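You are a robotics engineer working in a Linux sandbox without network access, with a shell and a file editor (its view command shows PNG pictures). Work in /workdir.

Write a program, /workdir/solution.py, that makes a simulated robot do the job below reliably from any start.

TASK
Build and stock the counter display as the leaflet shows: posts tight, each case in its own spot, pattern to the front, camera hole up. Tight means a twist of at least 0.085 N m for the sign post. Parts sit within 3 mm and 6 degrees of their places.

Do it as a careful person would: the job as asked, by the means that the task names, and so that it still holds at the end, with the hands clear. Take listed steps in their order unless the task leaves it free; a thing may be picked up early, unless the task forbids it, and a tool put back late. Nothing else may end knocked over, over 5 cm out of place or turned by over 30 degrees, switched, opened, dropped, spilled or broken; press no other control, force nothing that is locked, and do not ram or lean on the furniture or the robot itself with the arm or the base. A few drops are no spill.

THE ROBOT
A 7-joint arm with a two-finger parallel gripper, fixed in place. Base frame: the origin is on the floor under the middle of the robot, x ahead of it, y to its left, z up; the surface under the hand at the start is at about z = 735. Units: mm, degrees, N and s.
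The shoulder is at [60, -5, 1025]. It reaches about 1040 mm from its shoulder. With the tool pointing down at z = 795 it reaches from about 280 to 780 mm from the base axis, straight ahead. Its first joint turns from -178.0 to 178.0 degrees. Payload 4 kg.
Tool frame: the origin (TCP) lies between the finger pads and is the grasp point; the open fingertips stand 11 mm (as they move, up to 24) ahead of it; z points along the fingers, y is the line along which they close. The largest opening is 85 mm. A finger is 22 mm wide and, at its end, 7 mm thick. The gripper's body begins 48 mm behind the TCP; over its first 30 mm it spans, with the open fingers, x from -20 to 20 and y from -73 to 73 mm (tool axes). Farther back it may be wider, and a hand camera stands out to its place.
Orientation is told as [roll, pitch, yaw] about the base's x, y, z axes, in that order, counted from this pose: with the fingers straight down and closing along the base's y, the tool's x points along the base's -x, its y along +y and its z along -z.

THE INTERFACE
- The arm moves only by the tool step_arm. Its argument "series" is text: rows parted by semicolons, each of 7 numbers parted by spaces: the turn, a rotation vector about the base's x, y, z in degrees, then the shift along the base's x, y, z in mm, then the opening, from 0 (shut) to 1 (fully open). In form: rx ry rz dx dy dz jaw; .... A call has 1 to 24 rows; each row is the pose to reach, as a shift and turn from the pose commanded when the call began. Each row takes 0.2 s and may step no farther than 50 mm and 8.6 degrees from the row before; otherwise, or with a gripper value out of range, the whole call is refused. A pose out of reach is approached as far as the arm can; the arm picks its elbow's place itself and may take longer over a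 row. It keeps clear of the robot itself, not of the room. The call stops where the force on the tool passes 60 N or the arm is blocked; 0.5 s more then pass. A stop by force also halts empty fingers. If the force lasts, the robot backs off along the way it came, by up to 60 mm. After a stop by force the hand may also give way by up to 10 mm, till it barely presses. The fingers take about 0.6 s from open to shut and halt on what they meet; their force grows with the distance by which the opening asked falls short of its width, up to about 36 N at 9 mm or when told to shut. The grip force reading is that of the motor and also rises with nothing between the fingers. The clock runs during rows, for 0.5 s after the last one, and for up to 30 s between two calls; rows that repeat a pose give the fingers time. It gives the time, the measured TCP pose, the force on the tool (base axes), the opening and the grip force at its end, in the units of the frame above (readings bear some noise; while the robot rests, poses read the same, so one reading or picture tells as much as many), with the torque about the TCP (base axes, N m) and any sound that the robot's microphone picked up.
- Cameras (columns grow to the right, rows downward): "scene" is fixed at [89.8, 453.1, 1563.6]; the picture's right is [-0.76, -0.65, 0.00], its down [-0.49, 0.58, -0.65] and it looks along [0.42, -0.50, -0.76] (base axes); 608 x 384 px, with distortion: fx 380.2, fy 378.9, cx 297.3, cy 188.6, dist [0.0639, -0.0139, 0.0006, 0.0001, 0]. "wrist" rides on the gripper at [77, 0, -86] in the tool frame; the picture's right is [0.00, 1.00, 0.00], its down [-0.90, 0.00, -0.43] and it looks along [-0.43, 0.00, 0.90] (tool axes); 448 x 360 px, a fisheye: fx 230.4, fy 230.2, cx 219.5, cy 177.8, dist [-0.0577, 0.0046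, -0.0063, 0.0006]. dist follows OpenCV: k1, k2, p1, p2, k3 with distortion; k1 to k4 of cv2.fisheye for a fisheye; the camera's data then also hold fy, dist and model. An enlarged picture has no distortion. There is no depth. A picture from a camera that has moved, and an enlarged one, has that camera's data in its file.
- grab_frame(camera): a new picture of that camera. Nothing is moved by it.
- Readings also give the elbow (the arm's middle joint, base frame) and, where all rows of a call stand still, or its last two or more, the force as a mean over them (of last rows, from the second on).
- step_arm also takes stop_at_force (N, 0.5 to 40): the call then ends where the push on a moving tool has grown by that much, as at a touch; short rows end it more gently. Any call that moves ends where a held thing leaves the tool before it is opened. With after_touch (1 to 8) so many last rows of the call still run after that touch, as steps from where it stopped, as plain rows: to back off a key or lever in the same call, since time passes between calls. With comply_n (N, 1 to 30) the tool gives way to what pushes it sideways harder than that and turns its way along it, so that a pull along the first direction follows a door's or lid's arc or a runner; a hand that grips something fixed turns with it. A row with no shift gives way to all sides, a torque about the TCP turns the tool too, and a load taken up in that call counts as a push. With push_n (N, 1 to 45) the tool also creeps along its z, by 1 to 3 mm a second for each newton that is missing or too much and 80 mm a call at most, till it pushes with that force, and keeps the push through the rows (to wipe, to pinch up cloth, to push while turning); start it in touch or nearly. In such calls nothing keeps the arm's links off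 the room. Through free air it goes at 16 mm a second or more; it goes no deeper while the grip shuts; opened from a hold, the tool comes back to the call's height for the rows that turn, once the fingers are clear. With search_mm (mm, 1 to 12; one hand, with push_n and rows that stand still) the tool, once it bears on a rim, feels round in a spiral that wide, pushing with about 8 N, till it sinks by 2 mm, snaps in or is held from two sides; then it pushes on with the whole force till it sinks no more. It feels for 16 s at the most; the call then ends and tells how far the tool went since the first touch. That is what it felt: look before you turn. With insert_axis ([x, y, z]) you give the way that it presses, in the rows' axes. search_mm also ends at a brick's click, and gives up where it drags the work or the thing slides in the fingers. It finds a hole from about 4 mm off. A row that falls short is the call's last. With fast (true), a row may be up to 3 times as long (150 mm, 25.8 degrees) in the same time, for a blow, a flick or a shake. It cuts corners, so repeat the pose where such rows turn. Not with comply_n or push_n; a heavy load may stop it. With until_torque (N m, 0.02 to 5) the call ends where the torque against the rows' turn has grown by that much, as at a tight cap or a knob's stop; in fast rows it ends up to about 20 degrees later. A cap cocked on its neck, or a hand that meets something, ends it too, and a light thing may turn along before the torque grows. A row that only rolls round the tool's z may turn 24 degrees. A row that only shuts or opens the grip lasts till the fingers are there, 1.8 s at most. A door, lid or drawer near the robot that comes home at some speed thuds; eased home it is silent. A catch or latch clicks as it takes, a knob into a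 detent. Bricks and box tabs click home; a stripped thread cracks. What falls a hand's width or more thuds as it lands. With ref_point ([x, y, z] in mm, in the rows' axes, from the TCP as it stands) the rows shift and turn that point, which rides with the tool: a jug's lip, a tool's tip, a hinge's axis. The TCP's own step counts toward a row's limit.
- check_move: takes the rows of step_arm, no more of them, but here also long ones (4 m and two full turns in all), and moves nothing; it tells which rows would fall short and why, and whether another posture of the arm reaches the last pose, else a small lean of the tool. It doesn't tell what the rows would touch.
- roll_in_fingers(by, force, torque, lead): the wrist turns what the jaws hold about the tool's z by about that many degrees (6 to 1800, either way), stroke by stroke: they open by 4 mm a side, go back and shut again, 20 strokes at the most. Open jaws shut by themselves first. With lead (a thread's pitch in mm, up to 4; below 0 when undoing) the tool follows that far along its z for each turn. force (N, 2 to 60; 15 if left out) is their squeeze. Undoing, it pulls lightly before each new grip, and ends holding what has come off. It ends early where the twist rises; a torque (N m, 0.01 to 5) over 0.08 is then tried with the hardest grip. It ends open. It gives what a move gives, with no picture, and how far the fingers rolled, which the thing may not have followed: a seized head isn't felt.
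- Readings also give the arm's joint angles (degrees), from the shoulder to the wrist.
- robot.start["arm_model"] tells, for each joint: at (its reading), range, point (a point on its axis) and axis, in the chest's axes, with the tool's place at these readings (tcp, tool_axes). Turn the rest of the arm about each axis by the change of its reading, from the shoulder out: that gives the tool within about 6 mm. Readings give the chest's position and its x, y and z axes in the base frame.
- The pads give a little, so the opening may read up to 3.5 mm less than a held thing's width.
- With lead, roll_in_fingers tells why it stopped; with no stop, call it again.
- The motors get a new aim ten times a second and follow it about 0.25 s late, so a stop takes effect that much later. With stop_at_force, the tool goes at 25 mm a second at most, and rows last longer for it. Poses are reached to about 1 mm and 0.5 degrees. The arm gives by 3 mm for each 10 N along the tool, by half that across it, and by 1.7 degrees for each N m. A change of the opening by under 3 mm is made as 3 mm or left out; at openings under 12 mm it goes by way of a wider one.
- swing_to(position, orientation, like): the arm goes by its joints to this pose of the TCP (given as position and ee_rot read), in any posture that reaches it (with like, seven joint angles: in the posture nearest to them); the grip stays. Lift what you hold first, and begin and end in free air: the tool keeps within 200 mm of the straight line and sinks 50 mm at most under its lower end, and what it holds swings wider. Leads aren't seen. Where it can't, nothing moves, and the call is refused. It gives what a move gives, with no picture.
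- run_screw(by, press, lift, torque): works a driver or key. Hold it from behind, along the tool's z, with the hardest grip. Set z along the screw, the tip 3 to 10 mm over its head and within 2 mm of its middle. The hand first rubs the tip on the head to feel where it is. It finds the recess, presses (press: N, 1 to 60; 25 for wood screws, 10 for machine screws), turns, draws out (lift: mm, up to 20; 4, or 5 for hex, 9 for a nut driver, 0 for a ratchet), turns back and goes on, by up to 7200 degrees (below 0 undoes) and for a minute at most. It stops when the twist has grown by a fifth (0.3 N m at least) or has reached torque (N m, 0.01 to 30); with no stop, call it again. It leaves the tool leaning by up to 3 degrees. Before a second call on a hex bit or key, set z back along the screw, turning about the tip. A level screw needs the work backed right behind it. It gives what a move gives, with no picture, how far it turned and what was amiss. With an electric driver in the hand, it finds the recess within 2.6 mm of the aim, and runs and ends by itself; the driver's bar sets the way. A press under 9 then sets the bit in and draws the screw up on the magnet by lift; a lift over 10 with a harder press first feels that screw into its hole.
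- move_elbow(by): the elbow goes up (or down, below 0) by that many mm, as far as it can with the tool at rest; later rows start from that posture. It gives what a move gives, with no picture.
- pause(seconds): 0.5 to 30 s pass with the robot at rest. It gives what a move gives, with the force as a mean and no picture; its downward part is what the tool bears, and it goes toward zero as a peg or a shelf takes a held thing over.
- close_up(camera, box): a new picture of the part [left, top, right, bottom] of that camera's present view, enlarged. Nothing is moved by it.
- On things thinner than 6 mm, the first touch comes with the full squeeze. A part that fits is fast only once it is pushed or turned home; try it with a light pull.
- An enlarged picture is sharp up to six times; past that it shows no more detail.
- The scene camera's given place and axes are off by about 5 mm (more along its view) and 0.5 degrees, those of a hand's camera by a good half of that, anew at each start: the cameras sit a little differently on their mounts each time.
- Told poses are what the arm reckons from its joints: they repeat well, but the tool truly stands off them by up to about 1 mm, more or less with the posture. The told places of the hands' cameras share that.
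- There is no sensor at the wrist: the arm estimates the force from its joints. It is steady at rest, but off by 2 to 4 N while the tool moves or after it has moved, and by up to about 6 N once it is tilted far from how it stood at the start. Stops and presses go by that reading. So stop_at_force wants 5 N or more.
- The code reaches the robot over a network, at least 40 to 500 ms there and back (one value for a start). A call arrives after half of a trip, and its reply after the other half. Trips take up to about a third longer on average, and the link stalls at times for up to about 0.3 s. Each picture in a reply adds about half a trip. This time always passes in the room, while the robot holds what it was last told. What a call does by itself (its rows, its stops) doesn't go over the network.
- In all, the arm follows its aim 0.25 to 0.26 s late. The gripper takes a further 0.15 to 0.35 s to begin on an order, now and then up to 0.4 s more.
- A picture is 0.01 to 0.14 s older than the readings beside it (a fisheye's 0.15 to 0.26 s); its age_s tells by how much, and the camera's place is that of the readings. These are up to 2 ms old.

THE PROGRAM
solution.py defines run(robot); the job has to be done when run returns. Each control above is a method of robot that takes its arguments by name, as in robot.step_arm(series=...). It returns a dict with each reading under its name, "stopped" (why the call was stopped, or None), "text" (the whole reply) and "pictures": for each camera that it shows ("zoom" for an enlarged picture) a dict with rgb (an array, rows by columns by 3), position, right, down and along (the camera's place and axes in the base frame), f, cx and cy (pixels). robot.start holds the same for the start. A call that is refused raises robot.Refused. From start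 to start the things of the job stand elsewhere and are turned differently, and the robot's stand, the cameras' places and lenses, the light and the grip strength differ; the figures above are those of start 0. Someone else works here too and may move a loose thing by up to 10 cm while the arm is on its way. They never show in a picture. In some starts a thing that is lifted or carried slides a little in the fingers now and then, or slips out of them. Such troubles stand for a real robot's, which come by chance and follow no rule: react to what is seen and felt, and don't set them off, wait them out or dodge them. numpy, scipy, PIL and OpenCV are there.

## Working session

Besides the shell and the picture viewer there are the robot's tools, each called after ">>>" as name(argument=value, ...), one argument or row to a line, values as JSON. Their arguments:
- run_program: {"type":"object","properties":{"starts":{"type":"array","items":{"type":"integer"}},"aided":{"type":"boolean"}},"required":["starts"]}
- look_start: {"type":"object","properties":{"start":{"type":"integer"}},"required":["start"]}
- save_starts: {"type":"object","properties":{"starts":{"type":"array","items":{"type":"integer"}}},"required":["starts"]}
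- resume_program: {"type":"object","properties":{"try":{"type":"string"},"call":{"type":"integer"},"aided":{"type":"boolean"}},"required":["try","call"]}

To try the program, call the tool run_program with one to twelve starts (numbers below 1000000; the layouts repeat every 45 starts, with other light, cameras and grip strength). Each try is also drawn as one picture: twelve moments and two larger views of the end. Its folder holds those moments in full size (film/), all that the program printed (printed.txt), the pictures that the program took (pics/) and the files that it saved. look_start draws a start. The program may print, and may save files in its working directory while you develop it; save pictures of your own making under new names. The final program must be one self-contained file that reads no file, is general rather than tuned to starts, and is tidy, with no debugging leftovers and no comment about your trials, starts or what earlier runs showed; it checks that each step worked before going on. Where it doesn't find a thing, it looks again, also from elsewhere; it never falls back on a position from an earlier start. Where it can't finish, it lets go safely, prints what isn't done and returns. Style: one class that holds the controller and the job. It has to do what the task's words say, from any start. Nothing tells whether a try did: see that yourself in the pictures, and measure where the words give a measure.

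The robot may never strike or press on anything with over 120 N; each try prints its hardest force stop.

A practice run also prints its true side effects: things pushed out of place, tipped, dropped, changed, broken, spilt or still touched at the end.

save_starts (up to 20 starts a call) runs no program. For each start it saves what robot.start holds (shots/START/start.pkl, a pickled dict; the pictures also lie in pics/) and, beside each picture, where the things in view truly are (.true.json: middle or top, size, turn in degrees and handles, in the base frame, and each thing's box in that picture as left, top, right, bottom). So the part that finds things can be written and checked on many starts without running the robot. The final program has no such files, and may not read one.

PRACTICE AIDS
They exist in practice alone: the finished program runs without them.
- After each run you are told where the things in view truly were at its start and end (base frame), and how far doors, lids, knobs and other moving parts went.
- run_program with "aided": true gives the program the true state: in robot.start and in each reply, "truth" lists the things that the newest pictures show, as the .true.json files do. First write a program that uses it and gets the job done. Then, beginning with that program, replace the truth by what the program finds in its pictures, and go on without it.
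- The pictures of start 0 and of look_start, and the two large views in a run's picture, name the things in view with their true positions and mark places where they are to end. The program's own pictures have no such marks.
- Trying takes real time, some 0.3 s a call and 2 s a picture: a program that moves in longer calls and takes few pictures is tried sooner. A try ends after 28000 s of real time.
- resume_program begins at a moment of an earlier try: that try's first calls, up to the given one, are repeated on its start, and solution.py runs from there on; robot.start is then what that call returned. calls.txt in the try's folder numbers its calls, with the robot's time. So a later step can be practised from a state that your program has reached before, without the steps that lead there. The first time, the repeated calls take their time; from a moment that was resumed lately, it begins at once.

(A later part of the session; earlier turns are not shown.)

```bash
cd /workdir/dev; cat src/f_1find.py
```

```text
    # ------------------------------------------------------------ finding things

    @staticmethod
    def new_part(kind, colour, place, carrier=None):
        return SimpleNamespace(kind=kind, colour=colour, shape=SHAPES[kind], pose=place, carrier=carrier,
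                               share=0.0, lost=False, parked=0)

    def new_stand(self, kind, place, contents):
        """The tray or the rack, and after it the parts that stand in it."""
        stand = self.new_part(kind, 'wood', place)
        return [stand] + [self.new_part(name, colour, place @ spot_, stand) for name, colour, spot_ in contents]

    def lay_level(self, stand):
        """Lays the tray, the rack or the plinth flat on the mat."""
        height = self.deck + (self.plinth.shape.corners - stand.shape.corners)[0, 2]
        self.shift(stand, levelled(stand.pose, height) @ inv(stand.pose))

    def forget(self, part):
        self.parts = [other for other in self.parts if other is not part]

    def loose(self, kind):
        """The parts of a kind that stand upright by themselves."""
        return [part for part in self.parts if part.kind == kind and part.carrier is None and part.pose[2, 2] > 0.995
                and part is not self.held and not part.lost]

    def surest(self, view, options, spread=(3, 3, 3, 0.7, 0.7, 2.5)):
        """Of several guesses, each a list of parts, the one that fits the view best, moved to fit."""
        for members in options:
            change, share = self.fit([view], members, spread)
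            for part in members:
                part.pose, part.share = change @ part.pose, share
        best = max(options, key=lambda members: members[0].share, default=None)
        return best if best and best[0].share >= SURE_FIT else None

    def find_plinth(self, view, middle, reach):
        guesses = spot(view, SHAPES['plinth'].face, 'wood', self.deck, middle, reach, 3)
        best = self.surest(view, [[self.new_part('plinth', 'wood', guess @ pose(turn=turn * UP))]
                                  for guess in guesses for turn in (0, 180)])
        return best and best[0]

    def find_tray(self, view, middle, reach):
        guesses = spot(view, SHAPES['tray'].face, 'wood', self.deck - 2, middle, reach, 2)
        best = self.surest(view, [self.new_stand('tray', guess @ pose(turn=turn * UP), TRAY)
                                  for guess in guesses if norm((guess - self.plinth.pose)[:2, 3]) > 170
                                  for turn in (0, 90, 180, 270)])
        if best:
            self.tray = best[0]
            self.parts += best
            self.lay_level(self.tray)
            leaflet_stand = box((-170, 0, 0), (230, 40, 305))[None]
            self.keep_out += list(moved(self.tray.pose @ pose((0, 150, -22), (-25, 0, 0)), leaflet_stand))

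    def find_rack(self, view, middle, reach):
        """Finds the rack by one of its cases, trying that case in each slot."""
        for colour in ('teal', 'green', 'blue', 'yellow', 'orange'):
            for guess in spot(view, SHAPES['case'].face, colour, MAT + 6, middle, reach, 1):
                if guess[:3, 1] @ self.plinth.pose[:3, 1] < 0:
                    guess = guess @ pose(turn=180 * UP)
                options = [self.new_stand('rack', guess @ pose((0, 5 - y, RACK_DEPTH)), RACK) for y in RACK_ROWS]
                self.surest(view, options, (5, 5, 3, 0.4, 0.4, 2.5))
                for members in sorted(options, key=lambda members: -members[0].share):
                    if members[0].share >= SURE_FIT and self.name_cases(view, members[1:]):
                        self.rack = members[0]
                        self.parts += members
                        return self.lay_level(self.rack)

    @staticmethod
    def name_cases(view, cases):
        """Names the cases by the colours of their tops. Tells whether each colour was there."""
        top = np.array(list(product(np.linspace(-30, 30, 13), (-3, 0, 3), [148])))
        colours = sample(view.image, np.array([project(view, apply(case.pose, top)) for case in cases]))
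        votes = np.array([tinted(colours, name).mean(1) for name in CASE_COLOURS])
        names, columns = linear_sum_assignment(-votes)
        for name, column in zip(CASE_COLOURS, columns):
            cases[column].colour = name
        return votes[names, columns].min() > 0.3

    @staticmethod
    def settle(part):
        """Stands a loose part level on the mat or the bench, if it is nearly so. A lying post gets its x up."""
        if part.kind == 'post' and abs(part.pose[2, 2]) < 0.9:
            part.pose = part.pose @ pose(turn=np.degrees(np.arctan2(part.pose[2, 1], part.pose[2, 0])) * UP)
        height = part.pose[2, 3]
        level = MAT if height > (MAT + BENCH) / 2 else BENCH
        if part.kind in LOOSE and angle(part.pose[:3, 2], UP) < 1.5 and abs(height - level) < 3:
            part.pose = levelled(part.pose, np.clip(height, level - 1.8, level + 1.2), part.shape.face[2])

    def find_loose(self, view, middle, reach, kinds=LOOSE):
        """Follows the loose parts round a place, forgets those that are gone and takes note of new ones."""
        for kind in kinds:
            for part in self.loose(kind):
                if norm(part.pose[:2, 3] - middle[:2]) < reach:
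                    shown = len(self.outline(view, [part], np.eye(4))[0])
                    if shown > 60 and not self.measure(part, [view], SPREADS[kind], least=SURE_FIT):
                        self.forget(part)
                    self.settle(part)
        for kind in kinds:
            colour, count = LOOSE[kind]
            missing = count - sum(part.kind == kind for part in self.parts)
            guesses = spot(view, SHAPES[kind].face, colour, MAT, middle, reach, count + 3) if missing > 0 else []
            fresh = [[self.new_part(kind, colour, guess)] for guess in guesses]
            self.surest(view, fresh, SPREADS[kind] + np.array((1, 1, 0, 0, 0, 1)))
            for part, in sorted(fresh, key=lambda members: -members[0].share):
                free = clearance(part.pose[None], part.shape.boxes, self.obstacles(self.held)[1:])[0] > -4
                if part.share >= SURE_FIT and free and missing > 0:
                    self.settle(part)
                    self.parts.append(part)
                    missing -= 1

    def calibrate(self):
        """Finds how the camera truly sits on the hand, from views of the plinth all round."""
        self.parts, sights = [self.plinth], []
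        self.travel(pose((self.plinth.pose - self.tool)[:3, 3] * (1, 1, 0)) @ self.tool)
        for height, roll, lean in ((270, 0, 0), (180, -95, 0), (180, 95, 0), (230, 0, 24), (230, 0, -20)):
            bearing = self.bearing(self.plinth.pose[:3, 3])
            tool = tool_pose((*(self.plinth.pose[:3, 3] + height * UP), *pose(turn=bearing * UP)[:2, 0] * lean,
                              bearing + 180 + roll))
            self.travel(tool)
            view = self.close_view(apply(self.plinth.pose, self.plinth.shape.corners))
            change, share = self.fit([view], [self.plinth], (5, 5, 5, 1.5, 1.5, 1.5))
            if share < SURE_FIT:
                return False
            points = self.outline(view, [self.plinth], change)[0][::6]
            sights.append((view, apply(inv(change @ self.plinth.pose), points), project(view, points)))

        def misses(x):
            for view, _, _ in sights:
                view.camera = view.told @ pose(x[:3], x[3:6])
            place = self.plinth.pose @ pose(x[6:9], x[9:])
            return np.concatenate([(project(view, apply(place, points)) - pixels).ravel()
                                   for view, points, pixels in sights] + [x / (5, 5, 5, .5, .5, .5, 9, 9, 9, 2, 2, 2)])

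        best = least_squares(misses, np.zeros(12))
        self.mount_error = pose(best.x[:3], best.x[3:6])
        place = self.plinth.pose @ pose(best.x[6:9], best.x[9:])
        self.deck = place[2, 3]
        self.plinth.pose = levelled(place, self.deck)
        return np.sqrt(np.mean(best.fun ** 2)) < 1.0

    def start_up(self):
        """Finds the plinth, looking round the bench if need be, and calibrates the camera on it."""
        self.raise_elbow(anyway=True)
        for bearing in (15, 50, -20, 85, -55, 15):
            place = apply(pose(self.shoulder, bearing * UP), (420, 0, SURVEY_LEVEL + 20 - self.shoulder[2]))
            with suppress(RuntimeError):
                self.rise_to(SURVEY_LEVEL)
                self.travel(tool_pose((*place, 0, 0, bearing + 180)))
                self.cast *= colour_cast(self.wide_view().image)
                self.plinth = self.find_plinth(self.wide_view(), place, 450)
                if self.plinth and self.calibrate():
                    for slot in (step.on[0] for step in self.steps if step.kind == 'card'):
                        slot.part = self.new_part('slot', None, self.plinth.pose @ slot.seat, self.plinth)
                        self.parts.append(slot.part)
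                    return
        raise RuntimeError('the plinth was not found')

    def find_again(self, stand):
        """Looks from well above for the plinth, the tray or the rack, which someone may have moved."""
        used = []
        for _ in range(3):
            used.append(self.vantage(stand.pose[:3, 3], 420, used, SURVEY_LEVEL - 30, stand))
            self.travel(used[-1])
            view, known = self.wide_view(), stand.pose
            for reaches in ([3], [20, 6, 3], [60, 20, 6, 3]):
                for reach in reaches:
                    change, share = self.fit([view], self.family(stand), (reach, reach, 0.1, 0.01, 0.01, reach / 5))
                    self.shift(stand, change)
                if share >= GOOD_FIT and self.measure(stand, [view], STAND_SPREAD, least=FAIR_FIT):
                    return
                self.shift(stand, known @ inv(stand.pose))
        raise RuntimeError(f'the {stand.kind} was not found')

    def homes(self, part):
        """The places for a kind of part in the tray or the rack, each with its stand."""
        return [(stand.pose @ place, stand) for stand, contents in ((self.tray, TRAY), (self.rack, RACK))
                for kind, _, place in contents if kind == part.kind and stand is not None]

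    def fallen_poses(self, part, views, middle, reach):
        """Guesses at a lost part: where it was, in a seat or a slot, or lying any way up on the mat or a stand."""
        guesses = [part.pose] + [self.plinth.pose @ step.seat for step in self.steps if step.kind == part.kind]
        guesses += [place for place, _ in self.homes(part)]
        for top, view, (level, tilt) in product(AXES, views, ((MAT, 0), (self.deck, 0), (self.deck + 18, 11))):
            rest = resting(part.shape, top)
            face = apply(rest, part.shape.corners).max(0)
            if part.kind == 'post':
                face, rest = (SHOULDER / 2, 7, 6 if top[0] == 1 else STEADY), pose((SHOULDER / 2, 0, 6), (0, -90, 0))
            for guess in spot(view, face, part.colour, level, middle, reach, 4) if face[2] < STEADY else ():
                guesses += [guess @ pose(turn=turn * UP) @ pose(turn=(0, tilt, 0)) @ rest for turn in (0, 180)]
        centre = part.shape.corners.mean(0)
        known = [apply(other.pose, centre) for other in self.parts if other.kind == part.kind and other is not part]
        return [guess for guess in guesses if norm((apply(guess, centre) - middle)[:2]) < reach + 60
                and all(norm((apply(guess, centre) - place)[:2]) > 12 for place in known)]

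    def find_lost(self, part):
        """Looks for a lost part from two sides, first round where it was and then patch by patch."""
        last = np.r_[apply(part.pose, part.shape.corners.mean(0))[:2], self.deck]
        size = norm(np.ptp(part.shape.corners, axis=0))
        level, used = self.deck + 40 + min(size, 260), []
        looks = [(last, 240 + size / 2), (last, 440)] + [(patch, 420) for patch in apply(self.plinth.pose, PATCHES)]
        for middle, distance in looks:
            views = []
            for _ in range(2):
                with suppress(RuntimeError):
                    used.append(self.vantage(middle, distance, used[-3:], level, part))
                    self.travel(used[-1])
                    views.append(self.close_view(middle + ring(0.55 * distance, 0), 0))
            found = self.refit(part, views, self.fallen_poses(part, views, middle, distance / 2), FALLEN_ROUNDS)
            if found and (part.kind != 'post' or part.pose[2, 2] > 0.9 or self.find_ends(part)):
                part.carrier, part.lost, part.parked = None, False, 0
                for place, stand in self.homes(part):
                    if norm(apply(part.pose - place, part.shape.corners), axis=1).max() < 9:
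                        part.pose, part.carrier = place, stand
                return self.settle(part)
        raise RuntimeError('the part was not found')

    def find_ends(self, post):
        """Measures a lying post by close-ups of its ends, as its bright sides tell little. Tells if it is there."""
        used, views = [], []
        for _ in range(2):
            used.append(self.vantage(apply(post.pose, SHOULDER / 2 * UP), 240, used, subject=post))
            self.travel(used[-1])
            views += [self.close_view(apply(post.pose, ring(35, end))) for end in (10, SHOULDER + 10)]
        guesses = end_for_end(post.shape, [post.pose @ pose(along * UP) for along in both_ways(14, 28)])
        return self.refit(post, views, guesses, FALLEN_ROUNDS[1:])

    def refit(self, part, views, guesses, rounds):
        """Gives a part the pose that explains the most edges, if that fits well. Long parts seldom turn over."""
        size, middle = np.ptp(part.shape.corners, axis=0), pose(part.shape.corners.mean(0))
        spread = np.r_[np.maximum((size + size.max()) / 45, 4),
                       np.minimum(900 / np.hypot(np.roll(size, 1), np.roll(size, 2)), 12)]
        obstacles, known, results = self.obstacles(part, self.held)[1:], part.pose, []
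        has_front = len(HANDLING[part.kind].turns) == 1
        deepest = 4 if part.kind in (*LOOSE, 'post') else 19
        for scale, by_chance, kept in rounds:
            results = []
            for part.pose in guesses:
                change, share = self.fit(views, [part], scale * spread, about=part.pose @ middle)
                place = change @ part.pose
                sunk = clearance(place[None], part.shape.boxes, obstacles)[0] < -deepest
                share -= 0.5 * (sunk or apply(place, part.shape.edges[:, 0])[:, 2].min() < BENCH - 4)
                length = sum(self.outline(view, [part], change)[2].sum() for view in views)
                likely = 1 + size.max() / 3000 * place[2, 2] + 0.1 * place[:3, 0] @ known[:3, 0] * has_front
                results.append(((share - by_chance) * length * likely, share, place))
            results = sorted(results, key=lambda result: -result[0])[:kept]
            guesses = end_for_end(part.shape, [place for _, _, place in results])
        found = bool(results) and results[0][1] >= FAIR_FIT
        part.pose = results[0][2] if found else known
        if found and part.kind == 'card':
            self.read_card(part, views)
        return found

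    @staticmethod
    def read_card(card, views):
        """Tells the ends of a card apart. It is printed on both faces, but blank at its foot, on which it stands."""
        band = np.array(list(product(range(-20, 21), [0], range(4, 11))))
        poses = card.pose, card.pose @ pose(card.shape.face[2] * UP, (180, 0, 0))
        card.pose = min(poses, key=lambda place: (place[2, 2] < 0.75) * (1 + sum(
            sample(view.image, project(view, apply(place, band))[None]).std(1).sum() for view in views)))

    def complete(self):
        counts = [sum(part.kind == kind for part in self.parts) >= count for kind, (_, count) in LOOSE.items()]
        return all(counts) and self.tray is not None and self.rack is not None

    def survey(self, enough):
        """Looks over the bench, patch by patch and then from other sides, until enough is known."""
        used = {}
        for patch in PATCHES * 3:
            if enough():
                return True
            middle = apply(self.plinth.pose, patch)
            with suppress(RuntimeError):
                tool = self.vantage(middle, 400, used.setdefault(patch, []), SURVEY_LEVEL - 30)
                used[patch].append(tool)
                if self.tray is None:
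                    self.rise_to(SURVEY_LEVEL - 10)
                self.travel(tool)
                if self.tray is None or self.rack is None:
                    view = self.wide_view()
                    if self.tray is None:
                        self.find_tray(view, middle, 260)
                    if self.rack is None:
                        self.find_rack(view, middle, 260)
                self.find_loose(self.close_view(middle + ring(200, 0), 0), middle, 220)
        return enough()
```

```bash
cd /workdir/dev; cat src/f_2plan.py; cat src/main_flat.py
```

```text
    # ------------------------------------------------------------ choosing grips

    def seat(self, step):
        """Where a step's part belongs, following the play of the parts that carry it."""
        seat = self.plinth.pose @ step.seat
        if not step.on:
            return seat
        ends = np.outer(SIDES, (SHAPES[step.kind].face[0], 0, 0))
        carriers = step.on[0], step.on[-1]
        ends = np.array([apply(inv(seat) @ on.part.pose @ inv(on.seat) @ step.seat, end)
                         for on, end in zip(carriers, ends)])
        return seat @ pose(ends.mean(0) * (1, 1, 0), np.degrees((ends[1] - ends[0])[1] / norm(ends[1] - ends[0])) * UP)

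    def difficulty(self, tools, width, *but):
        """The cost of working at each tool pose and of rising from it: near things and near the arm's limits."""
        tools = np.concatenate([raised(tools, by) for by in (0, 14, 32, 48)])
        obstacles = self.obstacles(*but, pins=True)[1:]
        gaps = clearance(tools, hand_boxes(width + LET_GO), obstacles, 12.0).reshape(4, -1).min(0)
        strain = self.posture(tools)[1].reshape(4, -1)[:3].max(0)
        beyond = (strain > 1) | (angle(tools[:len(gaps), :3, 2], -UP) > 57)
        return 0.25 * (12 - gaps) ** 2 + 60 * np.maximum(1 - gaps, 0) + 20 * strain ** 2 + 500 * beyond

    def best_placing(self, step, part, hold, width):
        """The cost of the best way to set a part down, and the part's poses in the seat as it enters and ends."""
        rule = HANDLING[step.kind]
        turn, cant, short = np.array(list(product(rule.turns, rule.cants, rule.shorts))).T
        tipped = pose(turn=np.outer(cant, unit(np.cross(hold[:3, 1], UP))))
        lift = short + width / 2 * np.abs(np.sin(np.radians(cant))) + rule.rise * np.abs(cant)
        aside = tipped[:, :3, 2] * (1, 1, 0) * (rule.entry - lift[:, None]) / 2
        round_ = pose(turn=np.outer(turn, UP))
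        corner = pose((np.sign(hold[0, 3]) * (part.shape.face[0] - CORNER), 0, CORNER))
        tipped = tipped @ corner @ pose(turn=(0, np.sign(hold[0, 3]) * rule.dip, 0)) @ inv(corner)
        enter = round_ @ pose((0, rule.bias, rule.entry)) @ tipped
        end = round_ @ pose(np.outer(lift, UP) - aside) @ tipped
        tools = self.seat(step) @ end @ hold
        costs = self.difficulty(tools, width, part) + 0.8 * np.abs(cant) + 0.6 * short
        if step.kind == 'post':
            costs += 0.1 * np.abs(self.posture(tools)[0][:, 6] - 40)
        best = costs.argmin()
        return costs[best], SimpleNamespace(enter=enter[best], end=end[best], round=round_[best])

    def spare_places(self, part, top):
        """The poses in which a part can be left with one of its axes up, and how far each is from other things.

        A post is laid along the plinth, where the hand has room to lean either way. A case stands in a slot of the
        rack, and a card leans in one. All else is left on the mat.
        """
        if part.kind in PINCHES and top[2] == 1:
            tilts = (0,) if part.kind == 'case' else (-23, 23)
            middle = pose(-RACK_DEPTH / 2 * UP)
            places = [self.rack.pose @ pose((0, y, 0), yaw * UP) @ middle @ pose(turn=(tilt, 0, 0)) @ middle
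                      for y, yaw, tilt in product(RACK_ROWS, (0, 180), tilts)]
            above = RACK_DEPTH + 25
        else:
            spots = product(*PARKING, [MAT - self.deck]) if part.kind != 'post' else [(0, 0, 0)]
            places = [self.plinth.pose @ pose(spot_, yaw * UP) @ resting(part.shape, top)
                      for spot_ in spots for yaw in range(0, 360, 30 if spot_[2] else 180)]
            above = 25 * (part.kind == 'post')
        places = np.array(places)
        return places, clearance(raised(places, above), part.shape.boxes, self.obstacles(part)[1:])

    def best_parking(self, part, top, hold, width, next_holds=()):
        """The cost of the best way to leave a part with one of its axes up for a next grip, and its pose there."""
        places, gaps = self.spare_places(part, top)
        costs = self.difficulty(places @ hold, width, part) + 1e3 * (lowest(places @ hold, hand_boxes(width)) < MAT)
        costs += 10 * (25 - gaps) + 1e3 * (gaps < 0) + 0.05 * norm((places - self.plinth.pose)[:, :2, 3], axis=1)
        if next_holds:
            costs += np.min([self.difficulty(places @ again, wide, part) for again, wide in next_holds], 0) / 2
        return costs.min(), places[costs.argmin()]

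    def reaching(self, part, holds, width):
        """The tool poses for some holds, raised to clear what the part lies on, and their costs."""
        tools, hand = part.pose @ holds, np.concatenate([hand_boxes(width), hand_boxes(width + 13)])
        lifts = np.maximum(lowest(part.pose, part.shape.boxes) + 1.7 - lowest(tools, hand), 0)
        tools = pose(np.outer(lifts, UP)) @ tools
        tips = (tools @ pose(fingertip(width) * UP))[:, :3, 3]
        lever = norm((tips - apply(part.pose, part.shape.corners.mean(0)))[:, :2], axis=1)
        palm_gaps = clearance(tools, hand_boxes(width)[12:], moved(part.pose, part.shape.boxes))
        costs = self.difficulty(tools, width + 4, part) + lifts + 0.08 * lever + (lever / 20) ** 2
        costs += 1e3 * ((lifts > min(9, 2 * part.shape.face[1])) | (palm_gaps < 2))
        for miss in self.misses:
            costs += 40 * (norm((tools - miss)[:, :3] * (30, 30, 30, 1), axis=(1, 2)) < 10)
        return tools, costs + 0.004 * np.abs(self.posture(tools)[0][:, 6] - self.reading['joint angles'][6])

    def direct_grips(self, step, part):
        """Ways to take a part straight to its seat, each with a function that tells the cost of the rest."""
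        rule, face = HANDLING[part.kind], part.shape.face
        cants = np.array(rule.pick_cants, float)
        for yaw, offset, lean, less in product(rule.yaws, rule.offsets, rule.leans, rule.shallower):
            length, width = 2 * np.array(face[:2] if yaw % 180 == 0 else face[1::-1])
            height = face[2] - rule.depth + less + 11 * abs(np.sin(np.radians(lean)))
            grasp = pose(height * UP, yaw * UP) @ DOWN @ pose((offset, 0, 0))
            wrist = pose(turn=(0, lean, 0)) @ pose(-fingertip(width) * UP)
            tools, costs = self.reaching(part, grasp @ pose(turn=np.outer(cants, AXES[0])) @ wrist, width)
            costs += 2.5 * np.abs(cants) - 0.04 * offset + 0.2 * abs(lean) + max(2 * less, -0.05 * less)
            costs += 2 * max(offset - length / 2, 0)
            hold = inv(part.pose) @ tools[0]
            yield SimpleNamespace(cost=costs.min(), tool=tools[costs.argmin()], hold=hold, width=width, slack=3.0,
                                  rest=partial(self.best_placing, step, part, hold, width), parks=False, deeper=0.0)

    def parking_grips(self, part):
        """Ways to move a part to a free spot, as much nearer to upright as one grip allows."""
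        points, up = part.shape.edges[:, 0], part.pose[2, :3]
        middle, size = (points.min(0) + points.max(0)) / 2, np.ptp(points, axis=0)
        for across in (axis for axis in AXES if abs(axis) @ size < WIDEST and abs(axis @ up) < 0.7):
            width, down = abs(across) @ size, -unit(up - across * (across @ up))
            grasp = pose(middle)
            grasp[:3, :3] = np.c_[np.cross(across, down), across, down]
            length, _, height = size @ np.abs(grasp[:3, :3]) / 2
            offset, depth, lean, cant = np.array(list(product(
                both_ways(0.35 * length, 0.7 * length), (min(2 * height - 8, 26), min(height, 13)),
                both_ways(15, 30, 45), both_ways(10, 20, 30)))).T
            holds = grasp @ pose(np.c_[offset, 0 * offset, depth - height], np.outer(lean, AXES[1]))
            wrist = pose(-fingertip(width) * UP)
            tools, costs = self.reaching(part, holds @ pose(turn=np.outer(cant, AXES[0])) @ wrist, width)
            costs += HARD + 0.1 * np.abs(lean) + 1.5 * np.abs(cant) + (26 - depth)
            costs += 1e3 * (width * np.abs(np.sin(np.radians(cant))) > height + 0.1)
            best_cants = costs.reshape(-1, 7).argmin(1) + np.arange(0, len(costs), 7)
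            for k, top in product(best_cants, AXES):
                hold = inv(part.pose) @ tools[k] @ inv(wrist) @ pose(turn=(-cant[k], 0, 0)) @ wrist
                hold = pose(across * (across @ (middle - hold[:3, 3]))) @ hold
                if hold[:3, 2] @ top < -0.55 and across @ top == 0 and abs(top) @ size < STEADY and costs[k] < 3 * HARD:
                    cost = costs[k] + (60 + 40 * part.parked) * turns_left(part.shape, top)
                    rest = partial(self.best_parking, part, top, hold, width, turning_holds(part.shape, top))
                    yield SimpleNamespace(cost=cost, tool=tools[k], hold=hold, width=width, slack=3 + abs(cant[k]) / 3,
                                          rest=rest, parks=True, deeper=0.0)

    def pinching_grips(self, step, part):
        """Ways to stand up a part that lies flat, or else to lay it where there is room for that."""
        top, plans = AXES[1] * np.sign(part.pose[2, 1]), []
        for hold, width in PINCHES[part.kind]:
            if hold[:3, 2] @ top < 0:
                (tool,), (cost,) = self.reaching(part, hold[None], width)
                plans.append(SimpleNamespace(cost=HARD + cost, tool=tool, hold=inv(part.pose) @ tool, width=width,
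                                             slack=3.0, parks=True, deeper=TOUCH_DOWN))
        seated = self.new_part(part.kind, part.colour, self.seat(step))
        fitting = [(plan.hold, plan.width) for plan in cheapest(self.direct_grips(step, seated))[:4]]
        raising = [plan for plan in plans if plan.hold[2, 2] < -0.3]
        for plan in raising:
            rest = partial(self.best_parking, part, UP, plan.hold, plan.width, fitting)
            yield SimpleNamespace(**vars(plan), rest=rest)
        raising.sort(key=lambda plan: self.best_parking(part, UP, plan.hold, plan.width)[0])
        for plan in plans:
            plan.cost += 60 + 40 * part.parked + angle(plan.hold[:3, 2], -top) / 2
            plan.rest = partial(self.best_parking, part, top, plan.hold, plan.width,
                                [(other.hold, other.width) for other in raising[:4]])
        yield from cheapest(plans)[:4]

    def best_grip(self, step, part):
        """The cheapest way to take a part: its cost, the tool pose, the hold and the width between the pads."""
        best = SimpleNamespace(cost=np.inf)
        upright = part.pose[2, 2] > 0.9
        may_park = (part.kind in LOOSE or part.kind == 'post' and not upright) and part.parked < (1 if upright else 4)
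        flat = part.kind in PINCHES and part.pose[2, 2] < 0.8 and self.rack is not None
        detours = self.pinching_grips(step, part) if flat else self.parking_grips(part) if may_park else ()
        for plans in (self.direct_grips(step, part), detours):
            for plan in cheapest(plans) if best.cost > HARD else ():
                if plan.cost < best.cost:
                    cost, plan.end = plan.rest()
                    plan.cost += cost
                    best = plan if plan.cost < best.cost else best
        return best

    def drag_ways(self, part, top):
        """The free ways by which a part can slide, forward and square to the plinth and then sideways. Best first."""
        obstacles, lifted = self.obstacles(part, pins=True)[1:], raised(part.pose, 4)
        overlap = min(clearance(lifted[None], part.shape.boxes, obstacles)[0], 0)
        on_deck = lowest(part.pose, part.shape.boxes) > self.deck - 6
        askew = (turn_of(inv(self.plinth.pose) @ top)[2] + 45) % 90 - 45
        ways = []
        for turn, sideways, forward in product((0, -askew), SIDES, SIDES):
            shifts = np.array(list(product(forward * np.arange(0, 80, 3), sideways * np.arange(0, 300, 7.5))))
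            shifts = pose(shifts @ self.plinth.pose[:3, 1::-1].T) @ top @ pose(turn=turn * UP) @ inv(top)
            gaps = clearance(shifts @ lifted, part.shape.boxes, obstacles, 3.0).reshape(-1, 40)
            gaps[:, 0] = np.minimum.accumulate(gaps[:, 0] - overlap)
            gaps = np.minimum.accumulate(gaps, 1).ravel()
            places = (inv(self.plinth.pose) @ shifts @ top)[:, :2, 3]
            stays = (np.abs(places) < np.subtract(self.plinth.shape.face[:2], 8)).all(1) | (not on_deck)
            lengths = norm((shifts @ top - top)[:, :3, 3], axis=1)
            ways += [(lengths[k] - 10 * gaps[k], np.array([np.eye(4), shifts[k - k % 40], shifts[k]]))
                     for k in np.flatnonzero((gaps > -1.5) & stays & (lengths > 8))]
        return [way for _, way in sorted(ways, key=lambda way: way[0])]

    def best_drag(self, part):
        """The tool poses that drag a part, by two fingertips on its top, to where it can be gripped."""
        size, corners = np.ptp(part.shape.corners, axis=0), apply(part.pose, part.shape.corners)
        across, along = sorted(np.argsort(np.abs(part.pose[2, :3]))[:2], key=lambda axis: size[axis])
        top = pose((*corners.mean(0)[:2], corners[:, 2].max()), np.degrees(np.arctan2(*part.pose[1::-1, along])) * UP)
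        width, ends, leans = size[across], both_ways(0.35 * size[along]), both_ways(10, 20, 30, 40, 50)
        grips = np.array([top @ pose((end, 0, -13), (0, lean, 0)) @ pose(fingertip(width) * UP, yaw * UP) @ DOWN
                          for end, lean, yaw in product(ends, both_ways(15, 30), (0, 180))])
        touches = np.array([top @ pose((0, -edge * np.sign(lean), 0), (lean, 0, 0))
                            @ pose((0, 11 * np.sign(lean), fingertip(DRAG_OPENING)), yaw * UP) @ DOWN
                            for lean, edge, yaw in product(leans, (0, width / 2 - 5), (90, 270))])
        hand, obstacles = hand_boxes(DRAG_OPENING), self.obstacles(part, pins=True)

        def tolls(tools):
            tools = np.concatenate([raised(tools, 5) @ pose(-back * UP) for back in (0, 20, 40)])
            gaps, strain = clearance(tools, hand, obstacles, 10.0), self.posture(tools)[1]
            return np.where((gaps > 2) & (strain < 1), 10 - gaps + 5 * strain, np.inf).reshape(3, -1).max(0)

        def has_room(shift):
            return self.difficulty(shift @ grips, width + 4, part).min() < 25

        touches = touches[np.isfinite(tolls(touches))]
        for way in self.drag_ways(part, top) if len(touches) and not has_room(np.eye(4)) else ():
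            if has_room(way[-1]):
                shifts = np.concatenate([np.linspace(a, b, 8) for a, b in zip(way, way[1:])])
                costs = np.max([tolls(shift @ touches) for shift in shifts], 0) + 0.05 * angle(touches[:, :3, 2], -UP)
                if np.isfinite(costs.min()):
                    return way @ touches[costs.argmin()]
        raise RuntimeError('the part cannot be gripped where it lies')


def run(robot):
    b = Dev.restore(Counted(robot, 996), '/workdir/runs/057_start113/st/1174.pkl')
    b.reading = robot.start; b.opening = 85.0; b.draw = False
    step = b.steps[18]; step.done = False; step.tries = TRIES
    step.part.lost = True; step.part.carrier = None; step.part.pose = b.homes(step.part)[0][0]
    b.look_at_stand(b.plinth, [b.wide_view()])
    b.review = lambda: b.__dict__.update(upset=False, reviewed=True)
    def save():
        r = b.__dict__.pop('review'), b.__dict__.pop('save'); b.save(); b.review, b.save = r
    b.save = save
    try:
        DisplayBuilder.work(b)
        for k, spot_, turn in ((19, (290, -20, 45), (0, 0, 30)), (17, (120, -190, 10), (-25, 0, 0)), (19, (-40, -115, 30), (10, 0, -20))):
            step = b.steps[k]; step.done = False; step.tries = TRIES; step.part.carrier = None; step.part.parked = 0
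            b.fetch(step)
            b.travel(b.plinth.pose @ pose(spot_, turn) @ inv(b.grip))
            b.let_go(); b.withdraw(); step.part.lost = True
            SAID.clear(); say('dropped', k)
            DisplayBuilder.work(b)
            if not step.done: break
    except Exception as e:
        say('crashed at call', b.robot.n, repr(e)); print(traceback.format_exc())
    b.save()
    say('not done:', [k for k, s in enumerate(b.steps) if not s.done or s.part.lost], 'calls', b.robot.n)
```

```bash
cd /workdir/dev; cat src/e_class.py
```

```text
class DisplayBuilder:
    """The controller and the job. A step that goes wrong raises RuntimeError and is tried again."""

    def __init__(self, robot):
        self.robot = robot
        self.reading = robot.start
        self.opening = FULL_OPENING
        self.steps = leaflet()
        self.parts = []
        self.plinth = self.tray = self.rack = self.held = None
        self.deck = MAT + 18
        self.grip = self.spare_place = np.eye(4)
        self.width = 0.0
        self.misses = []
        self.upset = self.reviewed = self.parking = False
        self.keep_out = [box((-1500, -1500, 0), (1500, 1500, MAT))]
        points = np.array(robot.start['arm_model']['point'])
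        self.shoulder = robot.start['chest position'] + np.r_[points[0, :2], points[1, 2]] @ robot.start['chest axes']
        self.keep_out.append(box(self.shoulder - (50, 50, 400), self.shoulder + 50))
        self.mount_error, self.cast = np.eye(4), np.ones(3, np.float32)
        self.lens = self.as_view(robot.start['pictures']['wrist'])
        self.mount = inv(self.tool) @ self.lens.camera

    # ------------------------------------------------------------ the arm

    @property
    def tool(self):
        turn = Rotation.from_euler('xyz', self.reading['ee_rot'], degrees=True).as_rotvec(degrees=True)
        return pose(self.reading['position'], turn) @ DOWN

    def bearing(self, points):
        offset = points - self.shoulder
        return np.degrees(np.arctan2(offset[..., 1], offset[..., 0]))

    def outward(self, tool, distances):
        return pose(np.outer(distances, unit((tool[:3, 3] - self.shoulder) * (1, 1, 0)))) @ tool

    def posture(self, tools):
        """Joint angles with the elbow up, and the strain: 0 for an easy pose, over 1 for one out of reach."""
        pointing = tools[..., :3, 2]
        wrist = tools[..., :3, 3] - WRIST * pointing
        line, reach = unit(wrist - self.shoulder), norm(wrist - self.shoulder, axis=-1, keepdims=True)
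        out = np.clip((UPPER_ARM ** 2 - FOREARM ** 2 + reach ** 2) / (2 * reach), -UPPER_ARM, UPPER_ARM)
        upper = out * line + np.sqrt(UPPER_ARM ** 2 - out ** 2) * unit(UP - line * line[..., 2:])
        fore = wrist - self.shoulder - upper
        bend = angle(fore, pointing)
        roll = np.degrees(np.arctan2(dot(fore, tools[..., :3, 1]), dot(fore, tools[..., :3, 0])))
        pitch = angle(upper, UP) * np.sign(dot(upper[..., :2], line[..., :2]))
        joints = np.stack([self.bearing(wrist), pitch, 0 * bend, angle(upper, fore), 0 * bend, bend, roll], -1)
        reach = reach[..., 0]
        twist = angle(np.cross(fore, pointing), np.cross(upper, fore)) * (bend > 12)
        strain = np.max([(262 - reach) / 17, (reach - 700) / 28, (bend - 104) / 10, (np.abs(roll) - 155) / 18,
                         (twist - 70) / 115, (20 - bend) / 26], 0)
        return joints, np.maximum(strain, 0)

    def unwound(self, tool, roll=None):
        """A tool pose's coordinates, with the yaw counted as the last joint has to turn for it."""
        joints = self.posture(tool)[0]
        return coordinates(tool, joints[0] + 180 + (joints[6] if roll is None else roll))

    def here(self):
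        return self.unwound(self.tool, self.reading['joint angles'][6])

    def command(self, name, **arguments):
        try:
            self.reading = getattr(self.robot, name)(**arguments)
        except self.robot.Refused as refusal:
            raise RuntimeError(f'{name} was refused: {refusal}') from None
        if self.held is not None:
            self.check_grip()
        return self.reading['stopped']

    def check_grip(self):
        """Tells by the opening if the held part has slipped out.

        A post that has slid down to its thin end is to be stood on the plinth and taken anew.
        """
        width = self.reading['grip_width']
        shut = width < self.opening + 0.8 and self.width > THIN
        if shut or 'left the tool' in (self.reading['stopped'] or ''):
            self.held.pose, self.held.lost = self.tool @ self.grip, True
            self.held = None
            raise RuntimeError('the part slipped out')
        if self.held.kind == 'post' and width < self.width - 5:
            tip = apply(inv(self.grip), fingertip(width) * UP)
            self.grip, self.width = self.grip @ pose((tip[2] - SHOULDER - 10) * UP), width
            self.spare_place, self.parking = levelled(self.tool @ self.grip, self.deck), True
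            self.spare_place[:2, 3] = self.plinth.pose[:2, 3]
            raise RuntimeError('the part slid down')

    def send(self, shifts, turns, **options):
        rows = [(*turn, *shift, self.opening / FULL_OPENING) for shift, turn in zip(shifts, turns)]
        return self.command('step_arm', series=';'.join(' '.join(f'{v:.3f}' for v in row) for row in rows), **options)

    def falls_short(self, coords):
        return norm(coordinates(self.tool, coords[5]) - coords) > 10

    def follow(self, start, goal, pace, **options):
        """Goes straight from one set of coordinates to another, at about pace mm a row. Tells what stopped it."""
        rows = max(norm((goal - start)[:3]) / pace, norm((goal - start)[3:]) / min(5.0, 0.4 * pace))
        legs = int(rows / 21) + 1
        share = np.linspace(0, 1, int(rows / legs) + 2)
        if not options:
            share = share ** 2 * (3 - 2 * share)
        for leg in range(legs):
            coords = start + np.outer((leg + np.r_[share, 1, 1]) / legs, goal - start)
            tools = tool_pose(coords)
            stop = self.send(tools[1:, :3, 3] - tools[0, :3, 3], turn_of(tools[1:] @ inv(tools[0])), **options)
            if stop or self.falls_short(coords[-1]):
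                return stop
        return None

    def slide(self, goal, pace=8.0, **options):
        """A short straight move. Tells what stopped it."""
        start = self.here()
        return self.follow(start, coordinates(goal, start[5]), pace, **options)

    def move(self, goal, pace=8.0):
        """A short straight move that nothing should stop."""
        stop = self.slide(goal, pace)
        if stop:
            raise RuntimeError(f'a move was stopped: {stop}')

    def rise_to(self, level):
        if self.tool[2, 3] < level - 10:
            self.move(raised(self.tool, level - self.tool[2, 3]), 25.0)

    def trim(self, goal):
        """Comes down to a pose, always by the same run-up, until the lag of the joints is allowed for."""
        point = (0, 0, 0) if self.held is None else self.grip[:3, 3]
        aside = unit(np.cross(UP, goal[:3, 3] - self.shoulder))
        run_up = np.outer((1.5, 1.5, 0, 0, 0, 0, 0, 0), aside) + np.outer((8, 8, 7, 5, 3, 1.5, 0, 0), UP)
        self.move(raised(goal, 8))
        for repeat in range(9):
            yaw = turn_of(goal @ inv(self.tool))[2]
            askew = self.held is not None and abs(yaw) > 0.08 + 0.03 * repeat
            turns = np.outer(yaw + np.array((1, 1, 0.5, 0, 0, 0, 0, 0)), UP) * askew
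            miss = apply(goal, point) - self.tool[:3, 3] - (pose(turn=turns[-1]) @ self.tool)[:3, :3] @ point
            if repeat and not askew and norm(miss[:2]) < 0.3 + 0.025 * repeat:
                break
            stop = self.send(miss + run_up, turns, stop_at_force=10)
            if stop or (repeat > 2 and norm(miss) > 6):
                raise RuntimeError(f'a move was stopped: {stop or "the arm falls short"}')

    def sink(self, goal, pace, force):
        """Goes down to a pose, or until a touch, with no turn. Tells how far above it the tool stays."""
        point = (0, 0, 0) if self.held is None else self.grip[:3, 3]
        way = apply(goal, point) - apply(self.tool, point)
        shares = np.r_[np.linspace(0, 1, min(int(norm(way) / pace), 21) + 2)[1:], 1]
        self.send(np.outer(shares, way), np.zeros((len(shares), 3)), stop_at_force=force)
        return (self.tool - goal)[2, 3]

    def set_jaws(self, opening):
        self.opening = float(np.clip(opening, 0, FULL_OPENING))
        self.send(np.zeros((2, 3)), np.zeros((2, 3)))

    # ------------------------------------------------------------ routes

    def obstacles(self, *but, pins=False):
        """The boxes of the bench and of all that stands on it but some parts. The bench comes first."""
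        parts = [part for part in self.parts if not any(part is other for other in but)]
        boxes = [moved(part.pose, part.shape.boxes) for part in parts]
        return np.concatenate([self.keep_out, *boxes, *(moved(part.pose, part.shape.pins) for part in parts if pins)])

    def load(self):
        """The boxes that ride on the tool: the hand, and what it holds, also as that would hang after a slide."""
        hand = hand_boxes(self.reading['grip_width'])
        if self.held is None:
            return hand
        sagged = self.grip @ pose(-HANDLING[self.held.kind].sag * (self.tool @ self.grip)[2, :3])
        return np.concatenate([hand, *moved(np.array([self.grip, sagged]), self.held.shape.boxes)])

    def waypoints(self, start, goal):
        """The two ends, points over them and nearer to the arm, and points before the display."""
        points = [start, goal]
        places = [] if self.plinth is None else apply(self.plinth.pose, FOREGROUND)
        places = [np.r_[place[:2], max(start[2], goal[2]) + rise] for place in places for rise in (0, 60, 160)]
        for end, rise, pull in product((start, goal), (0, 25, 50, 90, 140, 200, 270, 350), (0, 80)):
            places.append(end[:3] + rise * UP + pull * unit((self.shoulder - end[:3]) * (1, 1, 0)))
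        points += [np.r_[place, (start + share * (goal - start))[3:]] for place in places for share in (0, 0.5, 1)]
        points = np.array(points)
        return points[np.sort(np.unique(points.round(1), axis=0, return_index=True)[1])]

    def best_route(self, start, goal):
        """The corners of the cheapest free way, or None. A leg is checked only once a way wants to use it."""
        load, obstacles = self.load(), self.obstacles(self.held)
        ends = tool_pose([start, goal])
        end_gaps = clearance(ends, load, obstacles)
        least_gap = min(4.0, end_gaps.min() - 0.5)
        most_strain = max(1.0, self.posture(ends)[1].max() + 0.05)

        def tolls(coords):
            tools = tool_pose(coords)
            gaps, strain = clearance(tools, load, obstacles), self.posture(tools)[1]
            allowed = (gaps >= least_gap) & (strain <= most_strain)
            return np.where(allowed, 0.15 * (25 - gaps) ** 2 + 300 * np.maximum(-gaps, 0) + 15 * strain ** 2, np.inf)

        points = self.waypoints(start, goal)
        points = points[np.isfinite(tolls(points))]
        lengths = norm((points[:, None] - points) * (1, 1, 1, 3, 3, 1), axis=2)
        costs = 25 + lengths * (1.1 + np.add.outer(*[tolls(points)] * 2) / 40)
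        checked, best, best_cost = set(), None, np.inf
        for turn in range(1500 if end_gaps[1] > -3 else 0):
            totals, before = dijkstra(costs, indices=1, return_predecessors=True)
            if totals[0] >= best_cost or (best is not None and turn > 80):
                break
            way = [0]
            while way[-1] != 1:
                way.append(before[way[-1]])
            for a, b in {tuple(sorted(leg)) for leg in zip(way, way[1:])} - checked:
                toll = tolls(np.linspace(points[a], points[b], int(lengths[a, b] / 10) + 2)).sum()
                costs[a, b] = costs[b, a] = 25 + lengths[a, b] + toll
                checked.add((a, b))
            if costs[way[:-1], way[1:]].sum() < best_cost - 1e-6:
                best, best_cost = points[way], costs[way[:-1], way[1:]].sum() - 1e-6
        return best

    def drive(self, way):
        """Follows the corners of a route. Tells whether the arm could reach them all."""
        for start, corner in zip(way, way[1:]):
            stop = self.follow(coordinates(self.tool, start[5]), corner, 30.0 if self.held is None else 18.0)
            if stop:
                raise RuntimeError(f'the way was stopped: {stop}')
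            if self.falls_short(corner):
                return False
            if abs(self.reading['joint angles'][2]) > 30 and abs(self.reading['joint angles'][6]) < 140:
                self.command('move_elbow', by=150)
        return True

    def travel(self, goal):
        """Goes to a pose by a route that keeps the hand and what it holds clear of the bench.

        Where the elbow comes up against the robot's body, the hand goes outward a little so that it can rise.
        """
        for _ in range(3):
            if self.held is None:
                self.raise_elbow()
            start, end = self.here(), self.unwound(goal)
            way = [] if norm(end - start) < 0.3 else self.best_route(start, end)
            if way is None:
                raise RuntimeError('there is no free route')
            if self.drive(way):
                return
            away = self.outward(self.tool, [25])
            if clearance(away, self.load(), self.obstacles(self.held))[0] > 4:
                self.move(away[0])
            self.command('move_elbow', by=150)
        raise RuntimeError('the arm falls short')

    def raise_elbow(self, anyway=False):
        """If the arm has strayed from the posture that the planning assumes, takes it up well above the bench."""
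        level = SURVEY_LEVEL + self.tool[2, 3] - lowest(self.tool, self.load()[[0, -1]])
        bearing = float(np.clip(self.bearing(self.tool[:3, 3]), -60, 60))
        for aside, reach, roll in product((0, 20, -20), (400, 450), (0, 60, -60, 120, -120)):
            joints = self.reading['joint angles']
            if not anyway and abs(joints[2]) < 75 and abs(joints[4]) < 130:
                return
            self.rise_to(level)
            place = apply(pose(self.shoulder, (bearing + aside) * UP), (reach, 0, level - self.shoulder[2]))
            yaw = (bearing + aside + roll) % 360 - 180
            with suppress(RuntimeError):
                self.command('swing_to', position=place.tolist(), orientation=[0.0, 0.0, yaw],
                             like=self.posture(tool_pose((*place, 0, 0, yaw)))[0].tolist())
                anyway = False

    # ------------------------------------------------------------ looking

    def as_view(self, picture):
        left, _, right = np.linalg.svd(np.c_[picture['right'], picture['down'], picture['along']])
        told = pose(picture['position'])
        told[:3, :3] = left @ right
        return SimpleNamespace(
            tool=self.tool, told=told, camera=told @ self.mount_error, centre=np.array([picture['cx'], picture['cy']]),
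            focal=np.array([picture['f'], picture.get('fy', picture['f'])]),
            dist=np.array(picture['dist']) if picture.get('model') == 'fisheye' else None,
            image=cv2.GaussianBlur(np.asarray(picture['rgb'], np.float32) / self.cast, (0, 0), 0.7), maps={},
            hand=moved(self.tool, hand_boxes(self.reading['grip_width'])))

    def wide_view(self):
        return self.as_view(self.robot.grab_frame(camera='wrist')['pictures']['wrist'])

    def close_view(self, points, margin=10):
        """A close-up that takes in the points."""
        self.lens.camera = self.tool @ self.mount @ self.mount_error
        pixels = project(self.lens, points)
        size = np.array(self.lens.image.shape[1::-1])
        half = np.clip(np.ptp(np.clip(pixels, 0, size), axis=0).max() / 2 + margin, 38, 125)
        middle = np.clip((pixels.min(0) + pixels.max(0)) / 2, half + 1, size - half - 1)
        frame = np.r_[middle - half, middle + half].astype(int).tolist()
        return self.as_view(self.robot.close_up(camera='wrist', box=frame)['pictures']['zoom'])

    def vantage(self, point, distance, used=(), level=0.0, subject=None):
        """A free pose nearby from which the camera looks down on a point, away from the used poses."""
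        eye_in_tool, obstacles = self.mount[:3, 3], self.obstacles(self.held)
        options = []
        for yaw, lean, stretch in product(range(0, 360, 30), LOOK_LEANS, (1, 1.2, 1.5, 1.9)):
            tool = tool_pose((0, 0, 0, *lean, yaw))
            sight = pose(turn=(0, -10, 0))[:3, 2] * distance * stretch
            tool[:3, 3] = point - tool[:3, :3] @ (eye_in_tool + sight)
            options.append((tool, 0.6 * norm(lean) + 40 * (stretch - 1)))
        tools, costs = map(np.array, zip(*options))
        joints, strain = self.posture(tools)
        eyes = (tools @ self.mount)[:, :3, 3]
        costs += 0.08 * np.abs(joints[:, 6] - self.reading['joint angles'][6]) + 0.3 * angle(eyes - point, UP)
        costs += 30 * strain ** 2 + 1e3 * (strain > 0.8) + 1e3 * (tools[:, 2, 3] < level)
        costs += 1e3 * (clearance(tools, self.load(), obstacles) < 20)
        costs += 60 * hidden(eyes, point + 5 * UP, self.obstacles(self.held, subject), 4.0)
        for other in used:
            costs += np.maximum(30 - angle(eyes - point, (other @ self.mount)[:3, 3] - point), 0) * 3
        if costs.min() >= 1e3:
            raise RuntimeError('there is no place to look from')
        return tools[costs.argmin()]

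    def outline(self, view, members, change):
        """Points, tangents, weights and line numbers of the members' edges that the view shows."""
        eye, found, strangers = view.camera[:3, 3], [], self.obstacles(*members)[1:]
        for number, part in enumerate(members):
            frame, edges = change @ part.pose, part.shape.edges
            sight = unit(apply(inv(frame), eye) - edges[:, 0])
            one, other, fold = dot(sight, edges[:, 2]), dot(sight, edges[:, 3]), dot(edges[:, 2], edges[:, 3])
            rim = (one > part.shape.graze) ^ (other > part.shape.graze)
            facing = np.where((fold < 0.8) | (fold > 0.99999), np.maximum(one, other) > GRAZE, rim)
            edges, lines = edges[facing], part.shape.lines[facing] * len(members) + number
            points = apply(frame, edges[:, 0])
            shown = inside(view, project(view, points), 5) & ~hidden(points, eye, view.hand, 1.0)
            shown &= ~hidden(points, eye, moved(frame, part.shape.boxes), -0.2, True)
            others = [moved(change @ other.pose, other.shape.boxes) for other in members if other is not part]
            shown &= ~hidden(points, eye, np.concatenate([strangers, *others]), -0.7)
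            found.append(np.c_[points, edges[:, 1] @ frame[:3, :3].T, 0 * lines + part.shape.step / 15, lines][shown])
        found = np.vstack(found)
        stride = len(found) // 700 + 1
        return found[::stride, :3], found[::stride, 3:6], found[::stride, 6] * stride, found[::stride, 7]

    def fit(self, views, members, spread, about=None, search=True):
        """The move that lays the members' edges on the views, and the share of the edges that it found.

        The edges of a held part count by what they tell of a slide between the pads. Edges that seldom have the
        part's colour beside them are those of something else.
        """
        frame = members[0].pose if about is None else about
        spread, total = np.array(spread, float), np.zeros(6)
        colour = members[0].colour if len(members) == 1 and members[0].colour != 'wood' else None
        back = inv(frame)
        outlines = [(view, *self.outline(view, members, np.eye(4))[:2]) for view in views if search]
        scores = [edge_score(*outline, frame, spread, colour) for outline in outlines if len(outline[1]) > 12]
        if scores:
            total = wide_step(scores) * spread
        change = frame @ pose(total[:3], total[3:]) @ back
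        outlines = [(view, inv(change), *self.outline(view, members, change)) for view in views]
        outlines = [outline for outline in outlines if len(outline[2]) > 12]
        if not outlines:
            return np.eye(4), 0.0
        lines = np.concatenate([outline[5] * len(outlines) + k for k, outline in enumerate(outlines)])
        lines = np.unique(lines, return_inverse=True)[1]
        for gate in (1.6, 1.0, 0.7, 0.5, 0.5):
            matches = []
            for view, undo, points, tangents, weights, _ in outlines:
                points, tangents = apply(change @ undo, points), tangents @ (change @ undo)[:3, :3].T
                offsets, directions, trust, gates = nearest_edges(view, points, tangents, gate, colour)
                matches.append((leverage(change @ frame, points, directions), offsets, trust * weights, gates))
            rows, offsets, trust, gates = map(np.concatenate, zip(*matches))
            total += robust_step(rows, offsets, trust, gates, lines, total, spread)
            change = frame @ pose(total[:3], total[3:]) @ back
        weights = np.concatenate([outline[4] for outline in outlines])
        counts = rarity(rows[:, ::2], weights) if members[0] is self.held else importance(rows, weights)
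        coloured = np.concatenate([sample(favour(view, colour), project(view, apply(change @ undo, points))[None])[0]
                                   for view, undo, points, *_ in outlines]) > 0.6
        found = (trust > 0) & (np.abs(offsets) < 0.8 * gates)
        return change, float(counts @ found * min(1.0, 0.2 + 2 * np.average(coloured, weights=weights)))

    def family(self, part):
        """The part and all that it carries."""
        return [part] + [member for other in self.parts if other.carrier is part for member in self.family(other)]

    def shift(self, part, change):
        for member in self.family(part):
            member.pose = change @ member.pose

    def measure(self, part, views, *spreads, least=GOOD_FIT, search=True):
        """Brings a part's pose up to date if the views show it, searching ever wider while the fit is poor."""
        change, share = np.eye(4), -1.0
        for spread in spreads:
            if share < CLEAR_FIT:
                wider = self.fit(views, [part], spread, search=search)
                change, share = wider if wider[1] > share + 0.06 else (change, share)
        if share >= least:
            self.shift(part, change)
        return share >= least
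```

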